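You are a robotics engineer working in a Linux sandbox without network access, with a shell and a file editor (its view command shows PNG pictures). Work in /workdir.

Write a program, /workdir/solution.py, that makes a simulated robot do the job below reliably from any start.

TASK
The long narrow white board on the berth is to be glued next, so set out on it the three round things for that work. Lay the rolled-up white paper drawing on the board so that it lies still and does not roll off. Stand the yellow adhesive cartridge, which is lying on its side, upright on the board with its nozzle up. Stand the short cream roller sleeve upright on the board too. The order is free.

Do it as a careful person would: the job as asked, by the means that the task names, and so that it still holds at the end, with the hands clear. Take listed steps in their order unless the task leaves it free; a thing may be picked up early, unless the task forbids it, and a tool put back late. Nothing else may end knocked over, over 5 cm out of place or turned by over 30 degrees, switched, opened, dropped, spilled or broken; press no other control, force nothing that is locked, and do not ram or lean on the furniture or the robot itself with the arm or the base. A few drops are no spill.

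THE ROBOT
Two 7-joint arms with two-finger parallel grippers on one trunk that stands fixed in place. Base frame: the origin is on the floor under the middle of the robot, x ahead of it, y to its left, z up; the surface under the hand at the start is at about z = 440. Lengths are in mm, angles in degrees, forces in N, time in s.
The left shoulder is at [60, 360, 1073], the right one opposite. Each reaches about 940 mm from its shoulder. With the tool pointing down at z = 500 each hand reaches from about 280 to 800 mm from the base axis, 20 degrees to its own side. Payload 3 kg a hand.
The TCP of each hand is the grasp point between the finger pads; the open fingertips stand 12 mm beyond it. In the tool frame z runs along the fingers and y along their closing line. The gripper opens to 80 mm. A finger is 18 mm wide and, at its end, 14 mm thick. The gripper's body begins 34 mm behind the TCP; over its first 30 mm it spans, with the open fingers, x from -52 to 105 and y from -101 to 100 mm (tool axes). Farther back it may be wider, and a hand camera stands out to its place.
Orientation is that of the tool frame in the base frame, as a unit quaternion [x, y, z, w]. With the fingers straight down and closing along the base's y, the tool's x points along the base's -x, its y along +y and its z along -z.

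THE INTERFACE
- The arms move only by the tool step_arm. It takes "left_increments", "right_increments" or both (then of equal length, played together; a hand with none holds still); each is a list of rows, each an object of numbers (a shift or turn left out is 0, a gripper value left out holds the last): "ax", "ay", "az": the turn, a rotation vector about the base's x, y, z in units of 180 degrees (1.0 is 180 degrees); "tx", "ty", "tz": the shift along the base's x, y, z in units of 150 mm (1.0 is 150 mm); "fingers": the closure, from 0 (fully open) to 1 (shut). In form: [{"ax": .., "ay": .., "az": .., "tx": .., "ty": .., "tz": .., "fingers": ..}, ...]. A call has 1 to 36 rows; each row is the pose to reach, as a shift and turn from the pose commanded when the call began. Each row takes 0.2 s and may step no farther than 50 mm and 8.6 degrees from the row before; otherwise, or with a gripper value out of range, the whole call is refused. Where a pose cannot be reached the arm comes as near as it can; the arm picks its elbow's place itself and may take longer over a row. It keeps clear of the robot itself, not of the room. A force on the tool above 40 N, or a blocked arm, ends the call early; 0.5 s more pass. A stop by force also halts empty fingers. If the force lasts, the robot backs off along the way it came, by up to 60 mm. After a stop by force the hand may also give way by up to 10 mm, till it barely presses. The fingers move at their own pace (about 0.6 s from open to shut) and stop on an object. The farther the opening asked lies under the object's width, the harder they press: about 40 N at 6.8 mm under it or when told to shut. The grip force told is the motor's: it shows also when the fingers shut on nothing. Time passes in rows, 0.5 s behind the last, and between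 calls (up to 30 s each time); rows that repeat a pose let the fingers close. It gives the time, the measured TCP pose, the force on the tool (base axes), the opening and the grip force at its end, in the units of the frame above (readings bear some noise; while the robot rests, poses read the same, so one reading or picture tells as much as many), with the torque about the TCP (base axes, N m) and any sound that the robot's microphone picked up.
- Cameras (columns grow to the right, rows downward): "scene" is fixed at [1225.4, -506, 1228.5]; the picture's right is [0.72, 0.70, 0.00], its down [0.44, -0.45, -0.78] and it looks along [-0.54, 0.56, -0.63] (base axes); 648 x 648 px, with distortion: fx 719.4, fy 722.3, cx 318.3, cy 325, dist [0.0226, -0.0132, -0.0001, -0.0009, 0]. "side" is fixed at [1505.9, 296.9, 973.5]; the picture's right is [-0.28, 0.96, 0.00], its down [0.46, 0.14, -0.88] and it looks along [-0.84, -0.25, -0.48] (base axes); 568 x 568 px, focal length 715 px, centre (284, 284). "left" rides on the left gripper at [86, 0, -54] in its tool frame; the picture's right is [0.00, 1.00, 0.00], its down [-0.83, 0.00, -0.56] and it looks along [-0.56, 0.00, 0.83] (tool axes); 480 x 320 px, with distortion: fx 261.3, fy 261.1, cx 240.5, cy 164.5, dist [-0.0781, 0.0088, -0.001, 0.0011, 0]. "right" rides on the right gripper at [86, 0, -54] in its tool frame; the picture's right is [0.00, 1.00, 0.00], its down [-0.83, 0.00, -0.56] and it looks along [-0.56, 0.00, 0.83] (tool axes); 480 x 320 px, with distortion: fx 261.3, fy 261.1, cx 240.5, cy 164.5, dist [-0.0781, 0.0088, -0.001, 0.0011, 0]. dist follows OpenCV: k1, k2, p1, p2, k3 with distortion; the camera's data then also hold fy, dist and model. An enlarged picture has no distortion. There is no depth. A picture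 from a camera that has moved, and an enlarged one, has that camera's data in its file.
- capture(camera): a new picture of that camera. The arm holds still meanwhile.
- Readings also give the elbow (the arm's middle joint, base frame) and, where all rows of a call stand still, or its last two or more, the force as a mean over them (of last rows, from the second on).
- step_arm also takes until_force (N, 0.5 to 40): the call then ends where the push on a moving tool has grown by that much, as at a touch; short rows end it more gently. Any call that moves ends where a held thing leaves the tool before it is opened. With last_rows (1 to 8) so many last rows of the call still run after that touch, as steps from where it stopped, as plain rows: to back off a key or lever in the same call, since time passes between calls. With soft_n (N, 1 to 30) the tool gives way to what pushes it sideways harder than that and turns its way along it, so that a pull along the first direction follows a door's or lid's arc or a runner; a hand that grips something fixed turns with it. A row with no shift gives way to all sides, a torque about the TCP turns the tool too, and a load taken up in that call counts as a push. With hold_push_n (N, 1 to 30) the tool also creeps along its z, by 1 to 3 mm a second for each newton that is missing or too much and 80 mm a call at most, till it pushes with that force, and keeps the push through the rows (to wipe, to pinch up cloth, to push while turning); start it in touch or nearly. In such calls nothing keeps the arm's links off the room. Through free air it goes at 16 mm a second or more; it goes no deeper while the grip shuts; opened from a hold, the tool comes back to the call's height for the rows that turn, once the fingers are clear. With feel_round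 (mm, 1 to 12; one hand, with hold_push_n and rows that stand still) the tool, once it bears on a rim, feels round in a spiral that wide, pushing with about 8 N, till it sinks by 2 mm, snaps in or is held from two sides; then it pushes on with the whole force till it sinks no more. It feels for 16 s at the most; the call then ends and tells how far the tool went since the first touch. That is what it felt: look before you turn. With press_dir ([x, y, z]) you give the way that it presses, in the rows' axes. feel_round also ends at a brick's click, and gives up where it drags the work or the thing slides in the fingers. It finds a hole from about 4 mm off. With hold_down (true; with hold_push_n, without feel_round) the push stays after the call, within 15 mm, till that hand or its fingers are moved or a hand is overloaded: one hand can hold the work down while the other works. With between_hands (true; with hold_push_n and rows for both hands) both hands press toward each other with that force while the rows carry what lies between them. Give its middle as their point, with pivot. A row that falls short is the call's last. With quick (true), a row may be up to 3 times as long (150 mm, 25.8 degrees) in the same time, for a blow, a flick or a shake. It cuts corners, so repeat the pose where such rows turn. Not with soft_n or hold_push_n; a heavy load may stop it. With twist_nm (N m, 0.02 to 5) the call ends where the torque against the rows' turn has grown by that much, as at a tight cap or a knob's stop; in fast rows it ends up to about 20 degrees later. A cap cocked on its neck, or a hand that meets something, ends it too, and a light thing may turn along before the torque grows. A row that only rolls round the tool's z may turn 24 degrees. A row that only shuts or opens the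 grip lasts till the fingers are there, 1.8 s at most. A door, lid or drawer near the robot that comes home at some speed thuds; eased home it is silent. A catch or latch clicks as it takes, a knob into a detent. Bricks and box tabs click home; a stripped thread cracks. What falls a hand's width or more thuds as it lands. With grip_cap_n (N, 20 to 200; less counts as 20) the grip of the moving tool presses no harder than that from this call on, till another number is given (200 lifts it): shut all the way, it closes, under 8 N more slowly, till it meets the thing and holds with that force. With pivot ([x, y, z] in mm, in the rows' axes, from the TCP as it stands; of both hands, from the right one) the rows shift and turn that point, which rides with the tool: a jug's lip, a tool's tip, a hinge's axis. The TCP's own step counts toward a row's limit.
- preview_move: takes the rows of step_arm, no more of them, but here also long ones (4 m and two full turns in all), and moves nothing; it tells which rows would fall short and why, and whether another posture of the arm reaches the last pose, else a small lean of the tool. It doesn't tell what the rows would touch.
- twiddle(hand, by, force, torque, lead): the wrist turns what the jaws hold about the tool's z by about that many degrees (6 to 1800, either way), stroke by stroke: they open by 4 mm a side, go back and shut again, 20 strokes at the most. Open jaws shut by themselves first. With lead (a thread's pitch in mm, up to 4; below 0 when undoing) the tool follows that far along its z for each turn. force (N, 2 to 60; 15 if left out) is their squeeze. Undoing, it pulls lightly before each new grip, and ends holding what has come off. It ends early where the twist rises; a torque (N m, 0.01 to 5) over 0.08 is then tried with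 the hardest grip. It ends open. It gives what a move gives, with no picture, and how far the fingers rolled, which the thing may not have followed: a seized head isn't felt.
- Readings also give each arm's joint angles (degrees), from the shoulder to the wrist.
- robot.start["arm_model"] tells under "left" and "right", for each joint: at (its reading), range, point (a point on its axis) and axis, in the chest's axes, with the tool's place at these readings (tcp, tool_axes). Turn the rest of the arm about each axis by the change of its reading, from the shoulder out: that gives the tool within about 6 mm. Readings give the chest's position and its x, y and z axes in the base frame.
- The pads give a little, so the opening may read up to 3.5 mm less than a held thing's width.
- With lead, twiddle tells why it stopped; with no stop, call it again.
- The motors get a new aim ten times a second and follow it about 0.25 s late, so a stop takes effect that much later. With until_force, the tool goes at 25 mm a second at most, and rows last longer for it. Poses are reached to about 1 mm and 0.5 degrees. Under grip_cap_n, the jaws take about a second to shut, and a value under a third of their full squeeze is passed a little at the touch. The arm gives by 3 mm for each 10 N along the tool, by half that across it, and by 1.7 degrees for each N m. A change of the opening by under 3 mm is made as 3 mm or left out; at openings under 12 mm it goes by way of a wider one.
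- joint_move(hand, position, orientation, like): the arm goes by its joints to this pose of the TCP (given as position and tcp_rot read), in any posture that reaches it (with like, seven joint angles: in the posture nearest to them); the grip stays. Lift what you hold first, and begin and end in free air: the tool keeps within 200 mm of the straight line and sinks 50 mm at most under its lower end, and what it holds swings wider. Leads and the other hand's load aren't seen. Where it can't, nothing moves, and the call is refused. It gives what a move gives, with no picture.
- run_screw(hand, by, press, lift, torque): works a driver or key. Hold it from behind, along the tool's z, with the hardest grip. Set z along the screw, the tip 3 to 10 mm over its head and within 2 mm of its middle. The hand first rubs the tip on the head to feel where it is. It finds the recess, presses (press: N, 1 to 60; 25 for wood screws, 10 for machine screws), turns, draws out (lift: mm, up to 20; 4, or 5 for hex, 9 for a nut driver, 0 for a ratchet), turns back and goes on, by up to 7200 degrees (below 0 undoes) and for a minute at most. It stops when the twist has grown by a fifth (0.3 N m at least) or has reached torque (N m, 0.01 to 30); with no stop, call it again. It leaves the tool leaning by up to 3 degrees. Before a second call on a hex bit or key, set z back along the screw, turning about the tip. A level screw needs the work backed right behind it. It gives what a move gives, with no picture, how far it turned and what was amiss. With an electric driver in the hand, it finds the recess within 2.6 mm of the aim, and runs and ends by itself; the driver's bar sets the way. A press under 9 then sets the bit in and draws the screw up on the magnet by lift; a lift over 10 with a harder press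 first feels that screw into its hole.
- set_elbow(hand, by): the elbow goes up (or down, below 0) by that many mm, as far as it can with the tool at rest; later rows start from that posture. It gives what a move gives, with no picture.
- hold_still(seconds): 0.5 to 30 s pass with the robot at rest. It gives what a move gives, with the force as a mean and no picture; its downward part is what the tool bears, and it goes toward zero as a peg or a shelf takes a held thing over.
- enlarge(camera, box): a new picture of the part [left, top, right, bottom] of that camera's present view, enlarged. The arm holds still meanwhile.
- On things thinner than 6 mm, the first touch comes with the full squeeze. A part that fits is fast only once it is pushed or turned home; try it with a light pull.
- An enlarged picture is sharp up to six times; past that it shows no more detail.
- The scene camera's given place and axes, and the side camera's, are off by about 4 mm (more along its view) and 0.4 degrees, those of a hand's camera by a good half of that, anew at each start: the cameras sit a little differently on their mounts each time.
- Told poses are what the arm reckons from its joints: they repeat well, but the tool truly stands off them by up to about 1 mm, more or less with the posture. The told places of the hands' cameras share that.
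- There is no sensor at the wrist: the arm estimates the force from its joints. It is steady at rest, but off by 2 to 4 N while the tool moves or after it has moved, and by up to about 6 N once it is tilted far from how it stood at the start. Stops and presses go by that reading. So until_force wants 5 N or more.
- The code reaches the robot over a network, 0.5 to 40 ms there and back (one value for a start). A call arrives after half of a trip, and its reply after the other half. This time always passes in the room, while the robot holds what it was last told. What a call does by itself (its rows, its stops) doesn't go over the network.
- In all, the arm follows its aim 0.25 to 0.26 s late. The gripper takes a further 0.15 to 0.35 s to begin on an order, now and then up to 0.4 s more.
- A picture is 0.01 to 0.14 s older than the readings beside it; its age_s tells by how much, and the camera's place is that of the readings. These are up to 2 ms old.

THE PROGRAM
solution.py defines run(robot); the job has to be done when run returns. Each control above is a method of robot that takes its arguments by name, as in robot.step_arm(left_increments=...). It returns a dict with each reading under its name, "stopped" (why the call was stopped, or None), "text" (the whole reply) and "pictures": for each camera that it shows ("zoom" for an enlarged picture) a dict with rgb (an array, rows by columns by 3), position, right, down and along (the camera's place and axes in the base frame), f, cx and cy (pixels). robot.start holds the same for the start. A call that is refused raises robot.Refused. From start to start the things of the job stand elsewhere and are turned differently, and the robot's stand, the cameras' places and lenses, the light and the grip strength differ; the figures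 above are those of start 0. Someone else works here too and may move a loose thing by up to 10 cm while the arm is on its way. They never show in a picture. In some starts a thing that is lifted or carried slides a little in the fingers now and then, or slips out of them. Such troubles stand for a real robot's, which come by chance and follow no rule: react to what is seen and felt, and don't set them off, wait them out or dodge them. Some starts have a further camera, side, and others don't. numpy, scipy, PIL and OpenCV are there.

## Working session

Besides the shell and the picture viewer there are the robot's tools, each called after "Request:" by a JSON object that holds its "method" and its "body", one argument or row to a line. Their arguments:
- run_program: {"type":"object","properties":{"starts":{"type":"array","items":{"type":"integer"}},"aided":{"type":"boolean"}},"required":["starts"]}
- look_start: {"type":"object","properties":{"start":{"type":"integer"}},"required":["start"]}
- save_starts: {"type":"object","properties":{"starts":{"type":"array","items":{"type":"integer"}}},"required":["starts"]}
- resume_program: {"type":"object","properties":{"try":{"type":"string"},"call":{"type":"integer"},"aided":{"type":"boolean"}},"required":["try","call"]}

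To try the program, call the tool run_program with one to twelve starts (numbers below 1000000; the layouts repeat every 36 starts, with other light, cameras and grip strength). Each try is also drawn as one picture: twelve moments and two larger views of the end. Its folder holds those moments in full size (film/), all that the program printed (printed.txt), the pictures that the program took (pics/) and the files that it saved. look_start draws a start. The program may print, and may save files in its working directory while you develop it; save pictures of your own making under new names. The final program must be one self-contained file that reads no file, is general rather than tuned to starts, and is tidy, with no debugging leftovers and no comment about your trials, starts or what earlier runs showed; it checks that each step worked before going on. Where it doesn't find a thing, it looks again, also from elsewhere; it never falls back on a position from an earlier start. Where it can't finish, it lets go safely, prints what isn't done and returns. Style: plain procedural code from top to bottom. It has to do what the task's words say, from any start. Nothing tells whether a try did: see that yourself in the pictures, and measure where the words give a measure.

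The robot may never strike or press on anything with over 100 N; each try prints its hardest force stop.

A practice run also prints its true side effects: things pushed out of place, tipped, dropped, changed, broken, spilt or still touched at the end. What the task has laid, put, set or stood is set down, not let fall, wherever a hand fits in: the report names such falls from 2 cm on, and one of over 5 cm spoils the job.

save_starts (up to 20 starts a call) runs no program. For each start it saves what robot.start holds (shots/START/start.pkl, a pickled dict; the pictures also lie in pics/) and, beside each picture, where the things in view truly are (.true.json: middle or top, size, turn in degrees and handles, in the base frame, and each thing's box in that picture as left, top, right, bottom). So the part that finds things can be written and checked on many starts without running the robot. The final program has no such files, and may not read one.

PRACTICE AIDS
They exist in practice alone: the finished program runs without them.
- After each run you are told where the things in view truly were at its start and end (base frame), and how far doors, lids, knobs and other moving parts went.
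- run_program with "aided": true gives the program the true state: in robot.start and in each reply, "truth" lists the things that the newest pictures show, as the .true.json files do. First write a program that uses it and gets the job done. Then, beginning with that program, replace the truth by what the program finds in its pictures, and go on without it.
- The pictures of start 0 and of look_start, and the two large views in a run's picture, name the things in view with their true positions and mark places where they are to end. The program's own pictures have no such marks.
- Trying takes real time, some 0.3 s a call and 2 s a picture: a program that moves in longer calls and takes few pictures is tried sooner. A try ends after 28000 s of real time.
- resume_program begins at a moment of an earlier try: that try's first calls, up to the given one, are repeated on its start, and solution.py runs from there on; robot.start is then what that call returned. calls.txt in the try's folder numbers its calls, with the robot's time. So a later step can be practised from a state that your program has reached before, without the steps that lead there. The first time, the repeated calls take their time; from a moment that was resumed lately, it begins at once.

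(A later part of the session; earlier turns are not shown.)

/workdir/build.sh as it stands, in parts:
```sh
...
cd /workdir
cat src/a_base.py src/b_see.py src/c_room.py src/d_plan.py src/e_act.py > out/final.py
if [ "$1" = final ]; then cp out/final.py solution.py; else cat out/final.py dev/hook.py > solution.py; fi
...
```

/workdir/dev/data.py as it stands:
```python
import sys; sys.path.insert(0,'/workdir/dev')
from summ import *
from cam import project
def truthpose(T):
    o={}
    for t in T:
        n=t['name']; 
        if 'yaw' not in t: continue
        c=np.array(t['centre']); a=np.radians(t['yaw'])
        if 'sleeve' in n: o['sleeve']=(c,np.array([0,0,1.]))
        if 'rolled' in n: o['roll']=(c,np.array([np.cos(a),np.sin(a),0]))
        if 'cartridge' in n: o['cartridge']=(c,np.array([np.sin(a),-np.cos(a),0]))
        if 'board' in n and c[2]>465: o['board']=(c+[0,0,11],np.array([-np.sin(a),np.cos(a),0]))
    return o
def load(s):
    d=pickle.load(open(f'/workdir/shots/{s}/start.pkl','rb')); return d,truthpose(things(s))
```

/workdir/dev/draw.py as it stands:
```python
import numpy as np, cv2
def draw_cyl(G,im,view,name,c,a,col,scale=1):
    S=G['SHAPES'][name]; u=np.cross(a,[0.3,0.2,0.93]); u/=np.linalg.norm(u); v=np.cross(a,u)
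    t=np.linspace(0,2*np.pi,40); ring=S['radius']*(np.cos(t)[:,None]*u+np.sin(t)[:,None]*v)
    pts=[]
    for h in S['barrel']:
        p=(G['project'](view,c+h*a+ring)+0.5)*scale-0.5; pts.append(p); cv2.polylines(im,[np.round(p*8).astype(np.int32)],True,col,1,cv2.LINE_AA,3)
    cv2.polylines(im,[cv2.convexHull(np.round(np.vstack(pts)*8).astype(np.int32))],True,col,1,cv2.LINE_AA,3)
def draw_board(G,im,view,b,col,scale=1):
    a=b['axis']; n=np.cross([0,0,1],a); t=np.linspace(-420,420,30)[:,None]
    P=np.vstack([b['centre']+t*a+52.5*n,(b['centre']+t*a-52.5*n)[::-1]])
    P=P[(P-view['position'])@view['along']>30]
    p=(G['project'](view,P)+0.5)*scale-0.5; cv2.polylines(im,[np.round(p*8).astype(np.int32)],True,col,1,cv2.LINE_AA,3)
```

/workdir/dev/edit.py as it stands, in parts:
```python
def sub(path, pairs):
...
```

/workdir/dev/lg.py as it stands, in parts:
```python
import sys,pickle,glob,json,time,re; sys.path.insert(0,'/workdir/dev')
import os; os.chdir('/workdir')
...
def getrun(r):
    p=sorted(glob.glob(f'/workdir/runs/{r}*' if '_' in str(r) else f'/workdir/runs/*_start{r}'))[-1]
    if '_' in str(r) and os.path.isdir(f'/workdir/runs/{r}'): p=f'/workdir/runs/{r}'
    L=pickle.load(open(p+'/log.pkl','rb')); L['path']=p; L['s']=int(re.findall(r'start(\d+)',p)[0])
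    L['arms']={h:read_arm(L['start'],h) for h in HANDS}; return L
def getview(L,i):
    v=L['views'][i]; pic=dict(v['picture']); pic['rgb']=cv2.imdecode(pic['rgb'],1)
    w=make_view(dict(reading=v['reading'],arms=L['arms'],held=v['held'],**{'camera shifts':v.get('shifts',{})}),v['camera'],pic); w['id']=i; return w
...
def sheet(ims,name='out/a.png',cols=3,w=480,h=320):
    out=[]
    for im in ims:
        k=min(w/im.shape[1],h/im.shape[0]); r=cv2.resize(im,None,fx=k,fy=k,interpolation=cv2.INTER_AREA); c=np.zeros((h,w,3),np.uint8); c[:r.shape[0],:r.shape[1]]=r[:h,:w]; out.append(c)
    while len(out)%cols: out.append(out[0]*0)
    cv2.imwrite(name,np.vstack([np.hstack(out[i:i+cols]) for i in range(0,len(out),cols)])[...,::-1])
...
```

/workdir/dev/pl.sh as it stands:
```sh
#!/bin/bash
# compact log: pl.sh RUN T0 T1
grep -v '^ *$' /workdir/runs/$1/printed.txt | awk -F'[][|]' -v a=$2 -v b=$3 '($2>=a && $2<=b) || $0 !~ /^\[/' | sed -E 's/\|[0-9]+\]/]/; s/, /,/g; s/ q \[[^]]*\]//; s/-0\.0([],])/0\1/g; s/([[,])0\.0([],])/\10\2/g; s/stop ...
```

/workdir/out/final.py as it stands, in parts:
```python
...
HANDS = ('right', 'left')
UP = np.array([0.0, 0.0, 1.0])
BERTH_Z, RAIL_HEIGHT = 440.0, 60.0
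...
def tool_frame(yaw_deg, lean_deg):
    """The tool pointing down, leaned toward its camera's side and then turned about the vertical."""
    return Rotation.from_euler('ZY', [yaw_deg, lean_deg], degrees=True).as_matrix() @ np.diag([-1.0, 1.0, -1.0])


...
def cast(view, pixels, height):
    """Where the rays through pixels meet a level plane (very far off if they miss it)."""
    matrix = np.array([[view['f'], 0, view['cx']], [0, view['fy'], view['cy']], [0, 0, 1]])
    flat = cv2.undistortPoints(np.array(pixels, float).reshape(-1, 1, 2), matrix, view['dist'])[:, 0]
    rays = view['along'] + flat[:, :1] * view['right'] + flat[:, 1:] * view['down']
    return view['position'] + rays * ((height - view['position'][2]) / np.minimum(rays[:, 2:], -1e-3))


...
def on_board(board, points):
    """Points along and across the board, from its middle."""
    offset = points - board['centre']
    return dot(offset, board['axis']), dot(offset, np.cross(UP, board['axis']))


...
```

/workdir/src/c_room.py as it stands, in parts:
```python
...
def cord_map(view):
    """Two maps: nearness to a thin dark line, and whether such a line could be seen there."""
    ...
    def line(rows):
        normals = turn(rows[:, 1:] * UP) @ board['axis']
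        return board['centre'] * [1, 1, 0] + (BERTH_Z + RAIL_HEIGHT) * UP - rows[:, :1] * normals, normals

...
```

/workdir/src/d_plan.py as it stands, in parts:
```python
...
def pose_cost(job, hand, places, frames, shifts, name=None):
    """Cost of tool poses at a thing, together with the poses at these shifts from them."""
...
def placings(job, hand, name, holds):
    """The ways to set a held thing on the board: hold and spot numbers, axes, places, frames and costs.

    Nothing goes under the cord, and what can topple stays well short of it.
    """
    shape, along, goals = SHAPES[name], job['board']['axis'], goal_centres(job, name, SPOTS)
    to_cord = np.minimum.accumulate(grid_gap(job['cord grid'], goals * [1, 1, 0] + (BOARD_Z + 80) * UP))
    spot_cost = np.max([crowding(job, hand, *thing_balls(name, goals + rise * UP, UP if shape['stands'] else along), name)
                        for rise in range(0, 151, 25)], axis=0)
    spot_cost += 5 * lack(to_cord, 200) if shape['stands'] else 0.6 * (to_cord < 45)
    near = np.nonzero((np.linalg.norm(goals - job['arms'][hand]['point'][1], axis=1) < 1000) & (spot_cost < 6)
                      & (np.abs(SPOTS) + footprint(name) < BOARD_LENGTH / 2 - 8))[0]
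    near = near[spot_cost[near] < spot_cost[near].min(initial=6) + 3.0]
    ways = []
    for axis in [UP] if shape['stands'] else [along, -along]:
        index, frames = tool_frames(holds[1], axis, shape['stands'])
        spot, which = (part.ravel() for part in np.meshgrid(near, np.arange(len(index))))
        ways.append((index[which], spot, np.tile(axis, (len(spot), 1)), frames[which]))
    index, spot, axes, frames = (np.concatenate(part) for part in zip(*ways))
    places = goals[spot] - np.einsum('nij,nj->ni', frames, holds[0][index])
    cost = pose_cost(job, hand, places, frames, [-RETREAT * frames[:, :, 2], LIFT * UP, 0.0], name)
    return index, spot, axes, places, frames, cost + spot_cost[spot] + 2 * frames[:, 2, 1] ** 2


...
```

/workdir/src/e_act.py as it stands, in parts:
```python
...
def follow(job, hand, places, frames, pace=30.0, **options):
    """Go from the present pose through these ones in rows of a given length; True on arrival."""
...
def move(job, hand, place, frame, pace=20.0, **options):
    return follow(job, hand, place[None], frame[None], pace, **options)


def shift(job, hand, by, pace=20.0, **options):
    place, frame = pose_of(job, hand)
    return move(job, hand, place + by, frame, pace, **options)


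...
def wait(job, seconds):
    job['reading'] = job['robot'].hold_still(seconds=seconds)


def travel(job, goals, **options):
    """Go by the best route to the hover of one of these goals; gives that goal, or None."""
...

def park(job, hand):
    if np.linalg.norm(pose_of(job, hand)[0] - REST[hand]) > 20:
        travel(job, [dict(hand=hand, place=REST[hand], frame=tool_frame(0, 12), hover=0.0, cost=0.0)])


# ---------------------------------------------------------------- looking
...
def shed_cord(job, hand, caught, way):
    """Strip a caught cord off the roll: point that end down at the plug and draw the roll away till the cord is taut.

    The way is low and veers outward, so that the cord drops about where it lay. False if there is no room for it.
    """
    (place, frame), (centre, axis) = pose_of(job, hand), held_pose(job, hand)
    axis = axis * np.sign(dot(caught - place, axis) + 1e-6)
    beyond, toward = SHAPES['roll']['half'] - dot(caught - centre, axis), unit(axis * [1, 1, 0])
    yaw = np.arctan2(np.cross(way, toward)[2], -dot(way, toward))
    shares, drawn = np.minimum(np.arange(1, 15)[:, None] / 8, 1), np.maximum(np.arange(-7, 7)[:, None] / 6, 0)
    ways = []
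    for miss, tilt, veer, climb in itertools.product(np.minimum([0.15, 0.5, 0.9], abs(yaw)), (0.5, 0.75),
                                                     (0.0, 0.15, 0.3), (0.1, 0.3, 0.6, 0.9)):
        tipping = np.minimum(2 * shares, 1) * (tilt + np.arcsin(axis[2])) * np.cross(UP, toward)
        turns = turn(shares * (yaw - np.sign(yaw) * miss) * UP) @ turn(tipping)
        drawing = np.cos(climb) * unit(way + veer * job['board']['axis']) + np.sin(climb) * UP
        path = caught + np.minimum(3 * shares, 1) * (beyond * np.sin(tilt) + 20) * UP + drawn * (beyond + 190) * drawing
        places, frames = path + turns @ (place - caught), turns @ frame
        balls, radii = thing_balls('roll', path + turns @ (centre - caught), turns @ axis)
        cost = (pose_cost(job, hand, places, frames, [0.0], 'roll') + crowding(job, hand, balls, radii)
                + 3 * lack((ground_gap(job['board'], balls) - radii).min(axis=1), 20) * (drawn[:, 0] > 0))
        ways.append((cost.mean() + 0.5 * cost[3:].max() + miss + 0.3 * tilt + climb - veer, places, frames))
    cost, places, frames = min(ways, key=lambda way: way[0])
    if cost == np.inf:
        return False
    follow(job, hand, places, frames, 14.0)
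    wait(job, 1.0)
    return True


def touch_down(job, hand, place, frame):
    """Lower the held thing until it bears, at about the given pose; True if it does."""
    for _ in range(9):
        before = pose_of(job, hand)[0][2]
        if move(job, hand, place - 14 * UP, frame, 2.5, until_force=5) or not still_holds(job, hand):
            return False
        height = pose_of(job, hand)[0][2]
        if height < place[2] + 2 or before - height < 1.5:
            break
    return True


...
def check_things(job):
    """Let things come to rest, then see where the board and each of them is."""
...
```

```bash
cd /workdir && cp -r src out/src_032 && cat > dev/t_trail.py <<'EOF'
import sys; sys.path.insert(0,'/workdir/dev')
from lg import *
ims=[]
for r in sys.argv[1:]:
    L=getrun(r); e=[e for e in L['events'] if e['kind']=='stock'][-1]; b=e['board']
    im=np.full((300,400,3),255,np.uint8); px=lambda al,ac:(int((ac+700)/2),int((al+450)/2))
    cv2.rectangle(im,px(-420,-52),px(420,52),(200,200,200),1)
    for a in range(-400,101,100): cv2.line(im,px(a,-700),px(a,100),(235,235,235),1)
    for al,ac in zip(*on_board(b,e['cord'])): cv2.circle(im,px(al,ac),1,(0,160,0),-1)
    i=[i for i,v in enumerate(L['views']) if v['camera']=='right'][-1]; v=getview(L,i); _,line=cord_map(v)
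    if line.any():
        for al,ac in zip(*on_board(b,cast(v,np.argwhere(line)[:,::-1],BERTH_Z+3))):
            if -700<ac<-60 and abs(al)<600: cv2.circle(im,px(al,ac),0,(255,0,0),-1)
    cv2.putText(im,r,(5,20),0,0.6,(0,0,255),2); ims.append(im)
sheet(ims,cols=4,w=340,h=255)
EOF
python3 dev/t_trail.py 025_start128 025_start159 031_start180 031_start195 031_start161 031_start164 032_start231 032_start197 032_start148 032_start152 032_start167 032_start209; dev/pl.sh 032_start167 23 400 135 | grep "grasps\|placings\|nudg\|shed\|LOST\|STOP\|thud\|hold" | cut -c1-120
```

```text
[27] grasps sleeve [('r',1.16,[-5,0,32],[-0.2,0,-1.0],[-1.0,0,0.2]),('r',1.18,[0,0,32],[0,0,-1.0],[-0.9,-0.5,0])]
[65] placings [(1.13,-326,[-0.2,0,-1.0],[-1.0,0,0.2]),(1.16,-326,[-0.2,-0.1,-1.0],[-0.9,-0.5,0.2])]
[79] send r 16 [325,190,567] z [-0.2,0,-1.0] e15 w 20.7 g 22 F [1,0,-1] STOP12: force
[85] grasps cartridge [('l',1.8,[-15,0,2],[0.1,0.2,-1.0],[-1.0,0.3,0]),('r',1.83,[-15,0,2],[0.1,0.2,-1.0],[-1.0,0.3,0])]
[114] hold [20] m0.76 [-14.7,0,4.2] ang 90.5
[114] placings [(1.36,-386,[-0.5,0.9,0],[0,0,1.0]),(4.38,-386,[-0.9,0.5,0],[0,0,1.0])]
[122] hold [21] m0.75 [-15.8,0,3.8] ang 90.4
[126] send l 12 [269,144,614] z [-0.5,0.9,0] e12 w 46.6 g 20 F [1,-4,0] STOP9: force
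[126] hold [24] m0.75 [-16.4,0,3.6] ang 90.0
[134] grasps roll [('r',3.6,[20,0,2],[0.1,-0.3,-0.9],[-1.0,-0.1,-0.1]),('r',3.8,[20,0,2],[0.1,0,-1.0],[1.0,0.1,0.1])]
[170] grasps roll [('r',4.09,[20,0,2],[0.1,-0.3,-0.9],[-1.0,-0.1,-0.1]),('r',4.4,[20,0,2],[0.1,0,-1.0],[1.0,0.1,0.1])]
[196] send r 17 [676,-89,577] z [-0.1,0.7,-0.7] e35 w 0.0 g 17 F [-2,-2,-1] STOP15: the held thing left the tool; the co
[198] shed True [554,-265,482] [0.46,0.89,0]
[204] grasps roll [('r',8.85,[-40,0,2],[-0.2,0,-1.0],[-0.3,-1.0,0])]
[217] grasps roll [('r',8.45,[-80,0,2],[-0.2,0,-1.0],[-0.3,-1.0,0]),('r',8.77,[80,0,2],[0,0,-1.0],[0.3,1.0,0])]
[252] shed True [650,-79,456] [0.12,0.99,0]
[252] placings [(5.88,-106,[0,0,-1.0],[-1.0,-0.1,0]),(7.61,-216,[0,0.2,-1.0],[1.0,0.1,0])]
[265] send r 14 [468,149,504] z [0,0,-1.0] e17 w 30.1 g 22 F [-1,0,2] STOP9: force
[266] send r 7 [468,149,504] z [0,0,-1.0] e17 w 30.1 g 22 F [0,-2,2] STOP2: force
[272] loc roll v49 None LOST
[272] loc roll v53 None LOST
[281] loc roll v53 None LOST
[284] grasps roll [('r',3.85,[20,0,2],[0,0,-1.0],[-0.7,0.7,0]),('l',4.21,[0,0,2],[-0.1,0.1,-1.0],[-0.7,0.7,0.2])]
[301] placings [(3.9,-216,[0,0,-1.0],[-1.0,-0.1,0]),(8.23,-206,[0,0.2,-1.0],[1.0,0.1,0])]
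[310] send r 14 [457,149,504] z [0,0,-1.0] e16 w 30.1 g 22 F [2,-2,0] STOP9: force
[311] send r 7 [458,149,504] z [0,0,-1.0] e16 w 30.1 g 22 F [2,-1,0] STOP3: force
```

View /workdir/out/a.png

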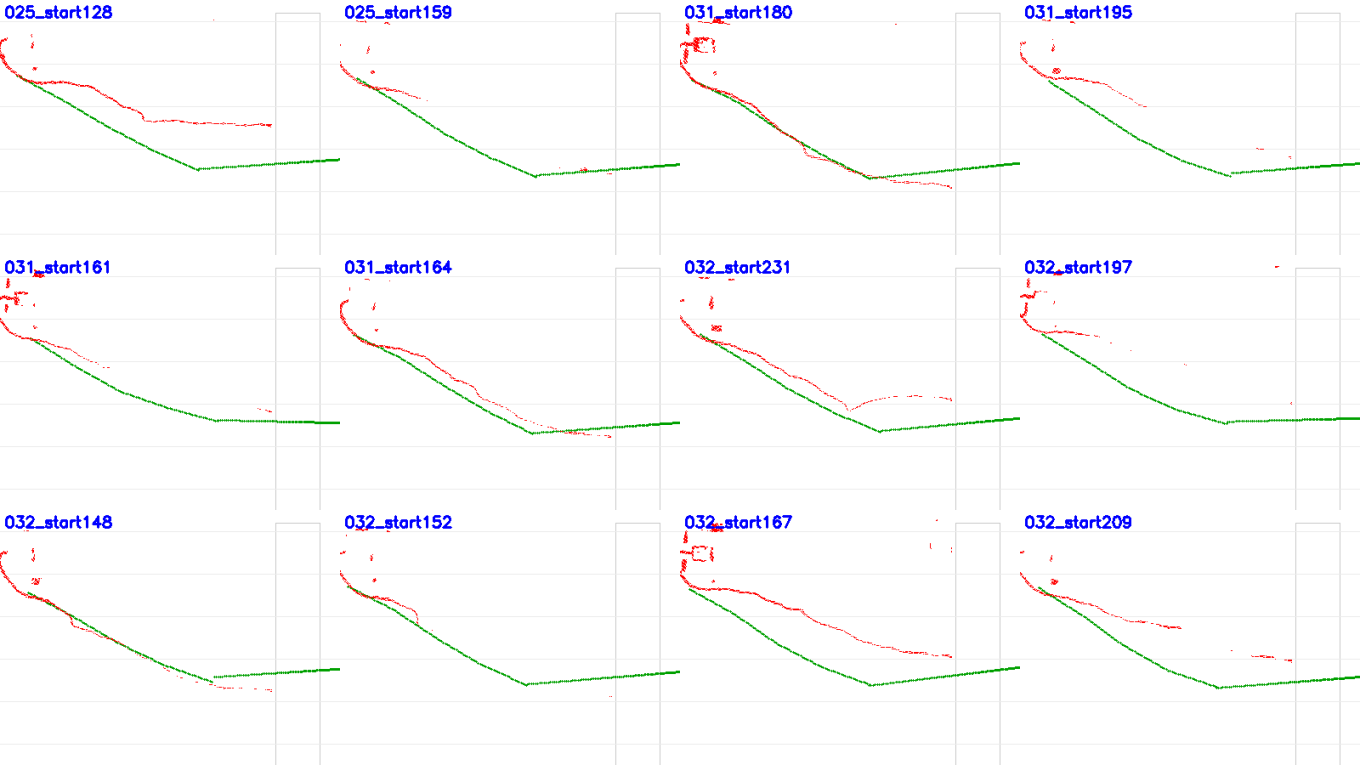

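```bash
cd /workdir && cat dev/mkshed.py | head -40; tail -5 runs/032_start167/calls.txt | cut -c1-100; tail -5 runs/032_start209/calls.txt | cut -c1-100; cat > out/ed10.py <<'EOF'
import sys; sys.path.insert(0,'/workdir/dev')
from edit import sub
sub('src/d_plan.py',[("< 1000) & (spot_cost < 6)","< 1000) & (spot_cost < 4)"),
("    near = near[spot_cost[near] < spot_cost[near].min(initial=6) + 3.0]\n","")])
sub('src/e_act.py',[
("def touch_down(job, hand, place, frame):",'''def push_cord_back(job):
    """Push the freed cord out to the bend that it had before, with the shut fingertips just over the berth."""
    lying, sweep = job['cord'][job['cord'][:, 2] < BERTH_Z + 6], 170 * job['board']['axis']
    place = np.r_[(lying[np.argmax(lying @ sweep)] - sweep)[:2], BERTH_Z + 12]
    frames = np.array([tool_frame(yaw, 0) for yaw in range(-90, 91, 45)])
    goals = [dict(hand=hand, place=place, frame=frame, hover=50 * UP, cost=cost) for hand in HANDS
             for frame, cost in zip(frames, pose_cost(job, hand, np.tile(place, (5, 1)), frames, [sweep, 0.0]))]
    goal = travel(job, sorted((goal for goal in goals if goal['cost'] < 8), key=lambda goal: goal['cost']), opening=0.0)
    if goal:
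        hand = goal['hand']
        move(job, hand, place - 4 * UP, goal['frame'], 3.0, until_force=5)
        shift(job, hand, 1.5 * UP)
        shift(job, hand, sweep, 5.0, until_force=12)
        shift(job, hand, 60 * UP - 0.3 * sweep, 8.0, opening=80.0)
        park(job, hand)


def touch_down(job, hand, place, frame):'''),
("""                park(job, hand)
            check_things(job)
""","""                park(job, hand)
            if job.pop('cord moved', False):
                push_cord_back(job)
            check_things(job)
"""),
("""    follow(job, hand, places, frames, 14.0)
    wait(job, 1.0)
""","""    follow(job, hand, places, frames, 14.0)
    wait(job, 1.0)
    job['cord moved'] = True
"""),
])
EOF
python3 out/ed10.py; ./build.sh
```

```text
import sys; sys.path.insert(0,'/workdir/dev')
import lg,base64,zlib
from lg import *
S=[]
for r in sys.argv[1:]:
    L=getrun(r); e=[e for e in L['events'] if e['kind']=='stock'][-1]
    loc=[x for x in L['events'] if x['kind']=='locate' and x['name']=='roll' and len(x['views'])==1][1]
    lines=open(L['path']+'/printed.txt').read().split('\n'); k=[i for i,l in enumerate(lines) if re.search(r'send . 3 .* w (29|30|31)\.',l)][0]
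    t=int(re.findall(r'^\[(\d+)',lines[k])[0]); hand={'r':'right','l':'left'}[lines[k].split('send ')[1][0]]
    call=[l.split()[0] for l in open(L['path']+'/calls.txt') if 'step_arm' in l and abs(float(l.split()[1])-t)<0.6][-1]
    p=eval(re.findall(r'\[-?\d+, -?\d+, -?\d+\]',lines[k])[0]); print(r,call,hand,p)
    S.append(dict(p=p,hand=hand,arms=L['arms'],board=e['board'],cord=e['cord'],things=loc['things']))
src=''.join(open(f).read() for f in sorted(glob.glob('src/*.py')))+open('dev/exp_head.py').read()
src+=f'''
import pickle,base64,zlib
_S=pickle.loads(zlib.decompress(base64.b64decode({base64.b64encode(zlib.compress(pickle.dumps(S)))!r})))
def run(robot):
    job=dict(robot=robot,reading=robot.start); s=min(_S,key=lambda s:np.linalg.norm(pose_of(job,s['hand'])[0]-s['p'])); job.update(s); h=s['hand']
    cells = np.round((job['cord'] - GRID_CORNER) / GRID_STEP).astype(int); filled = np.zeros(GRID_SHAPE, bool)
    job['clutter grid']=distance_grid(filled); filled[tuple(cells[((cells >= 0) & (cells < GRID_SHAPE)).all(axis=1)].T)] = True; job['cord grid'] = distance_grid(filled)
    roll=job['things'].pop('roll'); job['things'].pop('sleeve'); p,F=pose_of(job,h); job['held']=dict(name='roll',centre=(roll['centre']-p)@F,axis=roll['axis']@F)
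    cr=cord_crossing(job,*held_pose(job,h)); print(np.round(cr,2)); c=job['cord'][97]+[0,-30,40]
    snap(job,h,c,'before',300,('scene',)); print(shed_cord(job,h,*cr)); snap(job,h,c,'shed',300,('scene',))
    shift(job,h,np.array([0,-100,150.])); wait(job,1); snap(job,h,c,'up',300,('scene',))
    print(' '*3000)
'''
open('solution.py','w').write(src)
152 330.3 s hold_still
153 330.3 s capture
154 330.4 s capture
155 330.5 s capture
156 330.7 s capture
81 193.6 s hold_still
82 193.6 s capture
83 193.7 s capture
84 193.8 s capture
85 193.9 s capture
1528 out/final.py
```

```bash
cd /workdir; ls; wc -l src/*; cat build.sh; ls runs | tail -20
```

```text
__pycache__
build.sh
dev
out
pics
runs
shots
solution.py
src
start0
  162 src/a_base.py
  394 src/b_see.py
  187 src/c_room.py
  280 src/d_plan.py
  505 src/e_act.py
 1528 total
#!/bin/sh
cd /workdir
cat src/a_base.py src/b_see.py src/c_room.py src/d_plan.py src/e_act.py > out/final.py
if [ "$1" = final ]; then cp out/final.py solution.py; else cat out/final.py dev/hook.py > solution.py; fi
python3 -m py_compile solution.py && wc -l out/final.py
025_start137
025_start144
025_start159
026_start128
027_start128
028_start159
029_start126
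030_start108
031_start161
031_start162
031_start164
031_start180
031_start195
032_start148
032_start152
032_start153
032_start167
032_start197
032_start209
032_start231
```

```bash
cd /workdir; cat src/e_act.py
```

```text
# ---------------------------------------------------------------- moving

LOOKOUT = dict(left=np.array([380.0, 300.0, 830.0]), right=np.array([420.0, -120.0, 820.0]))
REST = dict(left=np.array([370.0, 330.0, 1000.0]), right=np.array([420.0, -140.0, 950.0]))


def send(job, hand, places, frames, opening=None, **options):
    """One call of step_arm through these poses; True if nothing stopped it."""
    place, frame = pose_of(job, hand)
    steps = np.hstack([(places - place) / 150, turn_between(frame, frames) / np.pi])
    fingers = {} if opening is None else {'fingers': float(1 - opening / 80)}
    rows = [dict(zip(('tx', 'ty', 'tz', 'ax', 'ay', 'az'), map(float, step)), **fingers) for step in steps]
    try:
        job['reading'] = job['robot'].step_arm(**{hand + '_increments': rows}, **options)
    except job['robot'].Refused:
        return False
    return not job['reading']['stopped']


def follow(job, hand, places, frames, pace=30.0, **options):
    """Go from the present pose through these ones in rows of a given length; True on arrival."""
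    place, frame = pose_of(job, hand)
    places, frames = np.vstack([place, places]), np.concatenate([frame[None], frames])
    turns = turn_between(frames[:-1], frames[1:])
    efforts = np.maximum(np.linalg.norm(np.diff(places, axis=0), axis=1) / pace,
                         np.degrees(np.linalg.norm(turns, axis=1)) / min(pace / 4, 7.0)) + 1e-6
    marks = np.r_[0, np.cumsum(efforts)]
    times = np.linspace(0, marks[-1], int(marks[-1]) + 2)[1:]
    leg = np.clip(np.searchsorted(marks, times) - 1, 0, len(turns) - 1)
    share = ((times - marks[leg]) / efforts[leg])[:, None]
    places, frames = places[leg] + share * (places[leg + 1] - places[leg]), turn(share * turns[leg]) @ frames[leg]
    for part in np.array_split(np.arange(len(times)), len(times) // 25 + 1):
        if not send(job, hand, places[part], frames[part], **options):
            return False
        place, frame = pose_of(job, hand)
        if (np.linalg.norm(place - places[part[-1]]) > 8
                or np.linalg.norm(turn_between(frame, frames[part[-1]])) > np.radians(3)):
            return False
    return True


def move(job, hand, place, frame, pace=20.0, **options):
    return follow(job, hand, place[None], frame[None], pace, **options)


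def shift(job, hand, by, pace=20.0, **options):
    place, frame = pose_of(job, hand)
    return move(job, hand, place + by, frame, pace, **options)


def set_fingers(job, hand, opening, **options):
    place, frame = pose_of(job, hand)
    send(job, hand, np.tile(place, (3, 1)), np.tile(frame, (3, 1, 1)), opening, **options)


def wait(job, seconds):
    job['reading'] = job['robot'].hold_still(seconds=seconds)


def travel(job, goals, **options):
    """Go by the best route to the hover of one of these goals; gives that goal, or None."""
    best = None
    for goal in goals:
        if best is None or goal['cost'] + 0.9 < best[0]:
            places, frames, cost = plan_route(job, goal)
            if cost < 8 and (best is None or goal['cost'] + cost < best[0]):
                best = goal['cost'] + cost, goal, places, frames
    if best is None:
        return None
    _, goal, places, frames = best
    return goal if follow(job, goal['hand'], places[1:], frames[1:], 22.0 if job['held'] else 32.0, **options) else None


def park(job, hand):
    if np.linalg.norm(pose_of(job, hand)[0] - REST[hand]) > 20:
        travel(job, [dict(hand=hand, place=REST[hand], frame=tool_frame(0, 12), hover=0.0, cost=0.0)])


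# ---------------------------------------------------------------- looking

def take_views(job, *hands, fixed=True):
    """New pictures from these hands' cameras and from the fixed ones."""
    cameras = [camera for camera in job['robot'].start['pictures'] if camera not in HANDS and fixed]
    return [make_view(job, camera, job['robot'].capture(camera=camera)['pictures'][camera])
            for camera in [*hands, *cameras]]


def look_at(job, point):
    """Aim a hand's camera at a point, from over the known part of the berth; gives the new views."""
    anchors = [pose['centre'] for pose in job['things'].values()] + [board_end(job), job['board']['centre']]
    frames = np.array([tool_frame(yaw, lean) for yaw in range(-90, 91, 30) for lean in range(-15, 46, 15)])
    goals = []
    for hand in HANDS:
        spots = [np.r_[(LOOKOUT[hand] + share * (anchor - LOOKOUT[hand]))[:2], height]
                 for anchor in anchors for share in (0.0, 0.4, 0.8) for height in (760, 820)]
        places, turned = np.repeat(spots, len(frames), axis=0), np.tile(frames, (len(spots), 1, 1))
        sight = point - places - turned @ [86, 0, -54]
        cost = (8 * (1 - dot(unit(sight), turned @ unit(np.array([-0.42, 0, 0.9]))))
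                + (np.linalg.norm(sight, axis=1) / 500) ** 2
                + 0.1 * np.linalg.norm(turn_between(tool_frame(0, 10), turned), axis=1))
        near = np.argsort(cost)[:200]
        cost = cost[near] + pose_cost(job, hand, places[near], turned[near], [0.0])
        best = near[np.argmin(cost)]
        goals.append(dict(hand=hand, place=places[best], frame=turned[best], hover=0.0, cost=cost.min()))
    goal = min(goals, key=lambda goal: goal['cost'])
    park(job, HANDS[goal['hand'] == 'right'])
    travel(job, [goal])
    return take_views(job, goal['hand'], fixed=False)


def board_end(job):
    """A point of the board close to its end at the robot."""
    return job['board']['centre'] - 0.45 * BOARD_LENGTH * job['board']['axis']


def locate(job, name, views):
    """Bring what is known of a thing up to date with new views; gives its pose if they show it.

    It is likeliest where it was. If it should show there but doesn't, it is marked as lost.
    """
    known, found = job['things'].get(name), search(job, views, name)
    if known:
        found.append(refine(job, views, name, known['standing'], known['row']))

    def merit(pose):
        if not known:
            return pose['match']
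        stayed = not known['lost'] and not has_moved(known, pose, 20)
        return pose['match'] + 0.1 * stayed - 0.1 * ramp(np.linalg.norm(pose['centre'] - known['centre']), 150, 300)

    best = max(found, key=merit, default=None)
    if best is None or merit(best) < SURE:
        if known and match(views, name, known['centre'][None], known['axis'][None], prior=0.8)[0] < 0.5:
            job['things'][name] = dict(known, lost=True)
        return None
    row = best['row']
    if name == 'sleeve' and known and not best['standing']:      # its ends look alike; the top fell outward
        if dot(best['axis'], best['centre'] - known['centre'] if known['standing'] else known['axis']) < 0:
            row = end_for_end(row)
    job['things'][name] = refine(job, views, name, best['standing'], row, 3.0)
    return job['things'][name]


def locate_board(job, views):
    """Find the board, or find it anew if it fits these views clearly better elsewhere; True if so."""
    known, least = job.get('board'), 0.45
    if known:
        least = max(least, match(views, 'board', known['centre'][None], known['axis'][None])[0] + 0.08)
    found = [pose for pose in search(job, views, 'board') if pose['match'] > least]
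    if found:
        job['board'] = max(found, key=lambda pose: pose['match'])
    return bool(found)


def is_known(job, name):
    return name in job['things'] and not job['things'][name]['lost']


def has_moved(before, after, limit):
    slant = np.linalg.norm(np.cross(before['axis'], after['axis']))
    return max(np.linalg.norm(after['centre'] - before['centre']), slant * SHAPES[after['name']]['half']) > limit


def take_stock(job, views):
    """Fit the board and the things afresh to these views; False if they show no board."""
    earlier = job.pop('board', None)
    if not locate_board(job, views):
        job['board'] = earlier
        return False
    job['things'] = {}
    for name in SHAPES:
        locate(job, name, views)
    return True


def survey(job):
    """Draw the hands back, find everything roughly, and then look closer; False if there is no board."""
    views = [make_view(job, hand, job['robot'].start['pictures'][hand]) for hand in HANDS]
    for lean in (5, 30, -20):
        for hand in reversed(HANDS):
            move(job, hand, LOOKOUT[hand], tool_frame(0, lean + 15 * (hand == 'right')), 25.0)
        views += take_views(job, *HANDS)
        if take_stock(job, views):
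            break
    else:
        return False
    map_room(job, views[2:])
    views = [view for view in views[2:] if view['camera'] in HANDS] + look_at(job, board_end(job))
    if job['things']:
        views += look_at(job, np.mean([pose['centre'] for pose in job['things'].values()], axis=0))
    fixed = take_views(job)
    take_stock(job, views + fixed)
    for view in fixed:
        job['camera shifts'][view['camera']] = camera_shift(job, view)
        view['position'] += job['camera shifts'][view['camera']]
    take_stock(job, views + fixed)
    map_room(job, views + fixed)
    return True


def look_for(job, name):
    """Look for a thing round the place where it was last, further and further off, until it shows."""
    board, views = job['board'], take_views(job, *HANDS)
    near = job['things'][name]['centre'] if name in job['things'] else (board_end(job) + board['centre']) / 2
    across = np.cross(UP, board['axis'])
    for along, side in ((0, 0), (0, -1), (0, 1), (-1, -0.5), (1, -0.5), (-1, -1.5), (1, -1.5), (1, 1)):
        if locate(job, name, views):
            return True
        views += look_at(job, np.r_[(near + 220 * (along * board['axis'] + side * across))[:2], BERTH_Z])
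    return locate(job, name, views) is not None


def is_set_out(job, name):
    pose, shape = job['things'].get(name), SHAPES[name]
    if not is_known(job, name) or pose['standing'] != shape['stands']:
        return False
    ends = pose['centre'] + np.outer([-1, 1], pose['axis']) * shape['half'] * (not shape['stands'])
    along, across = on_board(job['board'], ends)
    return bool(np.abs(along).max() < BOARD_LENGTH / 2 - shape['radius'] * shape['stands']
                and np.abs(across).max() < BOARD_WIDTH / 2 - 0.7 * shape['radius'])


def fit_hold(job, hand):
    """Look how the heavy cartridge lies between the pads, where it can have swung and slid.

    The light things need no look: they right themselves when they are set down.
    """
    if job['held']['name'] != 'cartridge':
        return
    hold, (place, frame), (view,) = job['held'], pose_of(job, hand), take_views(job, hand, fixed=False)

    def holds(rows):
        swung = turn(rows[:, :1] * [0, 1, 0])
        axes = swung @ hold['axis']
        return swung @ hold['centre'] + rows[:, 1:2] * axes + rows[:, 2:3] * np.cross([0, 1, 0], axes), axes

    def agreement(rows, reach):
        centres, axes = holds(rows)
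        return held_match(view, place + (centres + rows[:, 3:] * [0, 1, 0]) @ frame.T, axes @ frame.T, reach)

    row = np.zeros(4)
    for reach, spread in ((5.0, [0.2, 12, 4, 1.5]), (2.5, [0.06, 4, 3, 1.5]), (1.0, [0.03, 2, 1.5, 0.7])):
        row, _ = minimise(lambda rows: np.abs(rows) @ [0.2, 0.002, 0.006, 0.004] - agreement(rows, reach), row, spread)
    if agreement(row[None], 1.0)[0] > 0.65:
        centres, axes = holds(row[None])
        job['held'] = dict(name=hold['name'], centre=centres[0], axis=axes[0])


# ---------------------------------------------------------------- picking up and setting down

def still_holds(job, hand):
    least, most = HELD_WIDTH[job['held']['name']]
    if job['reading'][hand + '_grip_force'] < 3:
        wait(job, 0.8)
    return least < opening_of(job, hand) < most and job['reading'][hand + '_grip_force'] >= 3


def held_pose(job, hand):
    place, frame = pose_of(job, hand)
    return place + frame @ job['held']['centre'], frame @ job['held']['axis']


def let_go(job, hand, lost):
    """Note where the thing is left, open by a little so that it settles, open further and draw the hand back."""
    name, (centre, axis) = job['held']['name'], held_pose(job, hand)
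    row = np.r_[centre[:2], np.arctan2(axis[1], axis[0]), 0.0]
    job['things'][name] = dict(resting_pose(job, name, SHAPES[name]['stands'] and axis[2] > 0.9, row), lost=lost)
    job['held'] = None
    if not lost:
        set_fingers(job, hand, 2 * SHAPES[name]['radius'] + 5)
    set_fingers(job, hand, max(open_for(name), min(opening_of(job, hand) + 6, 80)))
    shift(job, hand, -RETREAT * pose_of(job, hand)[1][:, 2], 12.0)


def close_in(job, goals):
    """Bring the open hand up to a thing, looking at it twice on the way; gives the goal as corrected, or None."""
    hand, name = goals[0]['hand'], goals[0]['hold']['name']
    park(job, HANDS[hand == 'right'])
    goal = travel(job, [goal for goal in goals if goal['hand'] == hand], opening=open_for(name))
    if goal is None:
        job['failed grasps'].append((goals[0]['place'], goals[0]['frame']))
        return None
    hold, place, frame = goal['hold'], goal['place'], goal['frame']
    for back, limit in ((130, 22), (60, 12)):
        expected = job['things'][name]
        if back < 130:
            move(job, hand, place - back * frame[:, 2], frame, 12.0)
        pose = locate(job, name, take_views(job, hand, fixed=False)) or job['things'][name]
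        if pose['lost'] or pose['standing'] != expected['standing'] or has_moved(expected, pose, limit):
            job['failed grasps'] += [(place, frame)] * pose['lost']
            shift(job, hand, (back - 130) * frame[:, 2])
            return None
        hold = dict(hold, axis=hold['axis'] * np.sign(dot(pose['axis'], frame @ hold['axis'])))
        place, frame = aligned(hold, pose['centre'], pose['axis'], frame)
    return dict(goal, hold=hold, place=place, frame=frame)


def pick_up(job, grasps):
    """Take a thing by one of these grasps; gives the hand that holds it, or None."""
    grasp = close_in(job, grasps)
    if grasp is None:
        return None
    hand, place, frame, name = grasp['hand'], grasp['place'], grasp['frame'], grasp['hold']['name']
    if not follow(job, hand, place - np.outer([50, 0], frame[:, 2]), np.array([frame, frame]), 5.0, until_force=7):
        move(job, hand, place, frame, 5.0, until_force=5)
    if np.linalg.norm(pose_of(job, hand)[0] - place) < 6:
        set_fingers(job, hand, 0.0, grip_cap_n=SQUEEZE[name])
        job['held'] = grasp['hold']
        if still_holds(job, hand):
            del job['things'][name]
            return hand
        job['held'] = None
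        set_fingers(job, hand, max(open_for(name), min(opening_of(job, hand) + 6, 80)))
    job['failed grasps'].append((place, frame))
    move(job, hand, place - 110 * frame[:, 2], frame, 12.0)
    return None


def nudge(job, name):
    """Roll a lying thing out of a tight place: stroke over its top till the fingertips drop behind it, then push."""
    pose, radius = job['things'][name], SHAPES[name]['radius']
    across = unit(np.cross(UP, pose['axis']))
    beside = pose['centre'] + np.outer([-1, 1], across)[:, None] * np.array([[30], [60], [90]])
    room = np.minimum.reduce([grid_gap(job['clutter grid'], beside), ground_gap(job['board'], beside + 12 * UP)]
                             + [thing_gap(other, beside) for other in job['things'].values() if other is not pose])
    way = across * np.sign(room[1].sum() - room[0].sum() + 1e-6)
    lean = turn(np.radians(20) * np.cross(UP, way))
    place, goals = pose['centre'] + lean @ ((radius + 12) * UP - 6 * way), []
    for hand in HANDS:
        for frame in lean @ axis_frames(-UP, np.array([pose['axis'], -pose['axis']])):
            hover = -130 * frame[:, 2]
            goals.append(dict(hand=hand, place=place, frame=frame, hover=hover,
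                              cost=pose_cost(job, hand, place[None], frame[None], [hover, 70 * way - radius * UP, -radius * UP], name)[0],
                              hold=dict(name=name, centre=(pose['centre'] - place) @ frame, axis=pose['axis'] @ frame)))
    goals = sorted((goal for goal in goals if goal['cost'] < 8), key=lambda goal: goal['cost'])
    goal = goals and close_in(job, goals)
    if not goal:
        return
    hand, place, frame = goal['hand'], goal['place'], goal['frame']
    for _ in range(4):
        move(job, hand, place + 10 * UP, frame, 5.0, until_force=7)
        move(job, hand, place - radius * UP, frame, 2.5, until_force=5)
        behind = pose_of(job, hand)[0][2] < place[2] - 8
        if behind:
            shift(job, hand, 70 * way, 3.0, until_force=20)
        else:
            shift(job, hand, 2.5 * frame[:, 2], 2.5)
            shift(job, hand, 14 * (way + lean @ way), 3.0)
        shift(job, hand, (60 if behind else 14) * UP, 8.0)
        if behind:
            break
    shift(job, hand, -RETREAT * frame[:, 2])


def shed_cord(job, hand, caught, way):
    """Strip a caught cord off the roll: point that end down at the plug and draw the roll away till the cord is taut.

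    The way is low and veers outward, so that the cord drops about where it lay. False if there is no room for it.
    """
    (place, frame), (centre, axis) = pose_of(job, hand), held_pose(job, hand)
    axis = axis * np.sign(dot(caught - place, axis) + 1e-6)
    beyond, toward = SHAPES['roll']['half'] - dot(caught - centre, axis), unit(axis * [1, 1, 0])
    yaw = np.arctan2(np.cross(way, toward)[2], -dot(way, toward))
    shares, drawn = np.minimum(np.arange(1, 15)[:, None] / 8, 1), np.maximum(np.arange(-7, 7)[:, None] / 6, 0)
    ways = []
    for miss, tilt, veer, climb in itertools.product(np.minimum([0.15, 0.5, 0.9], abs(yaw)), (0.5, 0.75),
                                                     (0.0, 0.15, 0.3), (0.1, 0.3, 0.6, 0.9)):
        tipping = np.minimum(2 * shares, 1) * (tilt + np.arcsin(axis[2])) * np.cross(UP, toward)
        turns = turn(shares * (yaw - np.sign(yaw) * miss) * UP) @ turn(tipping)
        drawing = np.cos(climb) * unit(way + veer * job['board']['axis']) + np.sin(climb) * UP
        path = caught + np.minimum(3 * shares, 1) * (beyond * np.sin(tilt) + 20) * UP + drawn * (beyond + 190) * drawing
        places, frames = path + turns @ (place - caught), turns @ frame
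        balls, radii = thing_balls('roll', path + turns @ (centre - caught), turns @ axis)
        cost = (pose_cost(job, hand, places, frames, [0.0], 'roll') + crowding(job, hand, balls, radii)
                + 3 * lack((ground_gap(job['board'], balls) - radii).min(axis=1), 20) * (drawn[:, 0] > 0))
        ways.append((cost.mean() + 0.5 * cost[3:].max() + miss + 0.3 * tilt + climb - veer, places, frames))
    cost, places, frames = min(ways, key=lambda way: way[0])
    if cost == np.inf:
        return False
    follow(job, hand, places, frames, 14.0)
    wait(job, 1.0)
    job['cord moved'] = True
    return True


def push_cord_back(job):
    """Push the freed cord out to the bend that it had before, with the shut fingertips just over the berth."""
    lying, sweep = job['cord'][job['cord'][:, 2] < BERTH_Z + 6], 170 * job['board']['axis']
    place = np.r_[(lying[np.argmax(lying @ sweep)] - sweep)[:2], BERTH_Z + 12]
    frames = np.array([tool_frame(yaw, 0) for yaw in range(-90, 91, 45)])
    goals = [dict(hand=hand, place=place, frame=frame, hover=50 * UP, cost=cost) for hand in HANDS
             for frame, cost in zip(frames, pose_cost(job, hand, np.tile(place, (5, 1)), frames, [sweep, 0.0]))]
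    goal = travel(job, sorted((goal for goal in goals if goal['cost'] < 8), key=lambda goal: goal['cost']), opening=0.0)
    if goal:
        hand = goal['hand']
        move(job, hand, place - 4 * UP, goal['frame'], 3.0, until_force=5)
        shift(job, hand, 1.5 * UP)
        shift(job, hand, sweep, 5.0, until_force=12)
        shift(job, hand, 60 * UP - 0.3 * sweep, 8.0, opening=80.0)
        park(job, hand)


def touch_down(job, hand, place, frame):
    """Lower the held thing until it bears, at about the given pose; True if it does."""
    for _ in range(9):
        before = pose_of(job, hand)[0][2]
        if move(job, hand, place - 14 * UP, frame, 2.5, until_force=5) or not still_holds(job, hand):
            return False
        height = pose_of(job, hand)[0][2]
        if height < place[2] + 2 or before - height < 1.5:
            break
    return True


def put_down(job, hand):
    """Carry the held thing to the board and lower it there by touch; True once it rests as it should."""
    goal, doubt = None, HOLD_DOUBT[job['held']['name']]
    for _ in range(7):
        if not still_holds(job, hand):
            return False
        fit_hold(job, hand)
        if goal:
            place, frame = aligned(job['held'], goal['centre'], goal['axis'], goal['frame'])
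            change = max(np.linalg.norm(place - goal['place']), 90 * np.linalg.norm(turn_between(frame, goal['frame'])))
        if not goal or change > 18 or locate_board(job, take_views(job)):
            goals = choose_placings(job, hand)
            if not goals:
                return False
            goal = travel(job, goals)
            continue
        way_in, frames = place + np.outer([LIFT, doubt + 2], UP), np.array([frame, frame])
        if follow(job, hand, way_in, frames, 8.0) and touch_down(job, hand, place, frame):
            fit_hold(job, hand)
            centre, axis = held_pose(job, hand)
            if dot(axis, goal['axis']) > np.cos(np.radians(5)) and centre[2] < goal['centre'][2] + doubt:
                return True
        if still_holds(job, hand):
            follow(job, hand, way_in[::-1], frames, 8.0)
    return False


def set_out(job, name, attempt):
    """One attempt at a thing; afterwards the hand is empty and the things have been looked at."""
    for hand in HANDS:
        if abs(joints_of(job, hand)[4]) > np.radians(35):                    # a twisted forearm unwinds at its rest
            park(job, hand)
    pose, grasps = job['things'][name], choose_grasps(job, name)
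    if name == 'sleeve' and not pose['standing'] and not grasps:             # it stands as well on its other end
        job['things'][name] = resting_pose(job, name, False, end_for_end(pose['row']))
        grasps = choose_grasps(job, name)
    if not pose['standing'] and (not grasps or grasps[0]['hemmed_in'] and attempt % 3):
        nudge(job, name)
        return check_things(job)
    hand = grasps and pick_up(job, grasps)
    if not hand:
        return check_things(job)
    crossing = name == 'roll' and job['caught'] and cord_crossing(job, *held_pose(job, hand))
    if not (crossing and shed_cord(job, hand, *crossing)):
        shift(job, hand, LIFT * UP, 8.0)
    rests = put_down(job, hand)
    if not rests and still_holds(job, hand):
        rests = not shift(job, hand, -250 * UP, 5.0, until_force=7) and still_holds(job, hand)
    let_go(job, hand, lost=not rests)
    return check_things(job)


def check_things(job):
    """Let things come to rest, then see where the board and each of them is."""
    wait(job, 1.5)
    views = take_views(job, *HANDS)
    locate_board(job, views)
    for name in SHAPES:
        locate(job, name, views)


def run(robot):
    job = {'robot': robot, 'reading': robot.start, 'arms': {hand: read_arm(robot.start, hand) for hand in HANDS},
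           'held': None, 'things': {}, 'prospects': {}, 'failed grasps': [], 'camera shifts': {}}
    if not survey(job):
        print('Not done: the board was not found, so nothing is set out.')
        return
    for name in job['things']:
        weigh_up(job, name)
    order = sorted(SHAPES, key=lambda name: name == 'roll' and job['caught'])       # a freed cord sweeps the berth
    attempts, checked = dict.fromkeys(SHAPES, 0), False
    while True:
        waiting = [name for name in order if not is_set_out(job, name) and attempts[name] < 12]
        if waiting:
            name, checked = min(waiting, key=lambda name: attempts[name] // 4), False
            attempts[name] += 1
            if not (is_known(job, name) or look_for(job, name)):
                attempts[name] += 4
            elif not is_set_out(job, name):
                set_out(job, name, attempts[name])
        elif checked:
            break
        else:
            for hand in HANDS:
                park(job, hand)
            if job.pop('cord moved', False):
                push_cord_back(job)
            check_things(job)
            checked = True
    missing = [name for name in SHAPES if not is_set_out(job, name)]
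    print('Not done: ' + ', '.join(missing) + ' not set out on the board.' if missing else 'All three are set out.')
```

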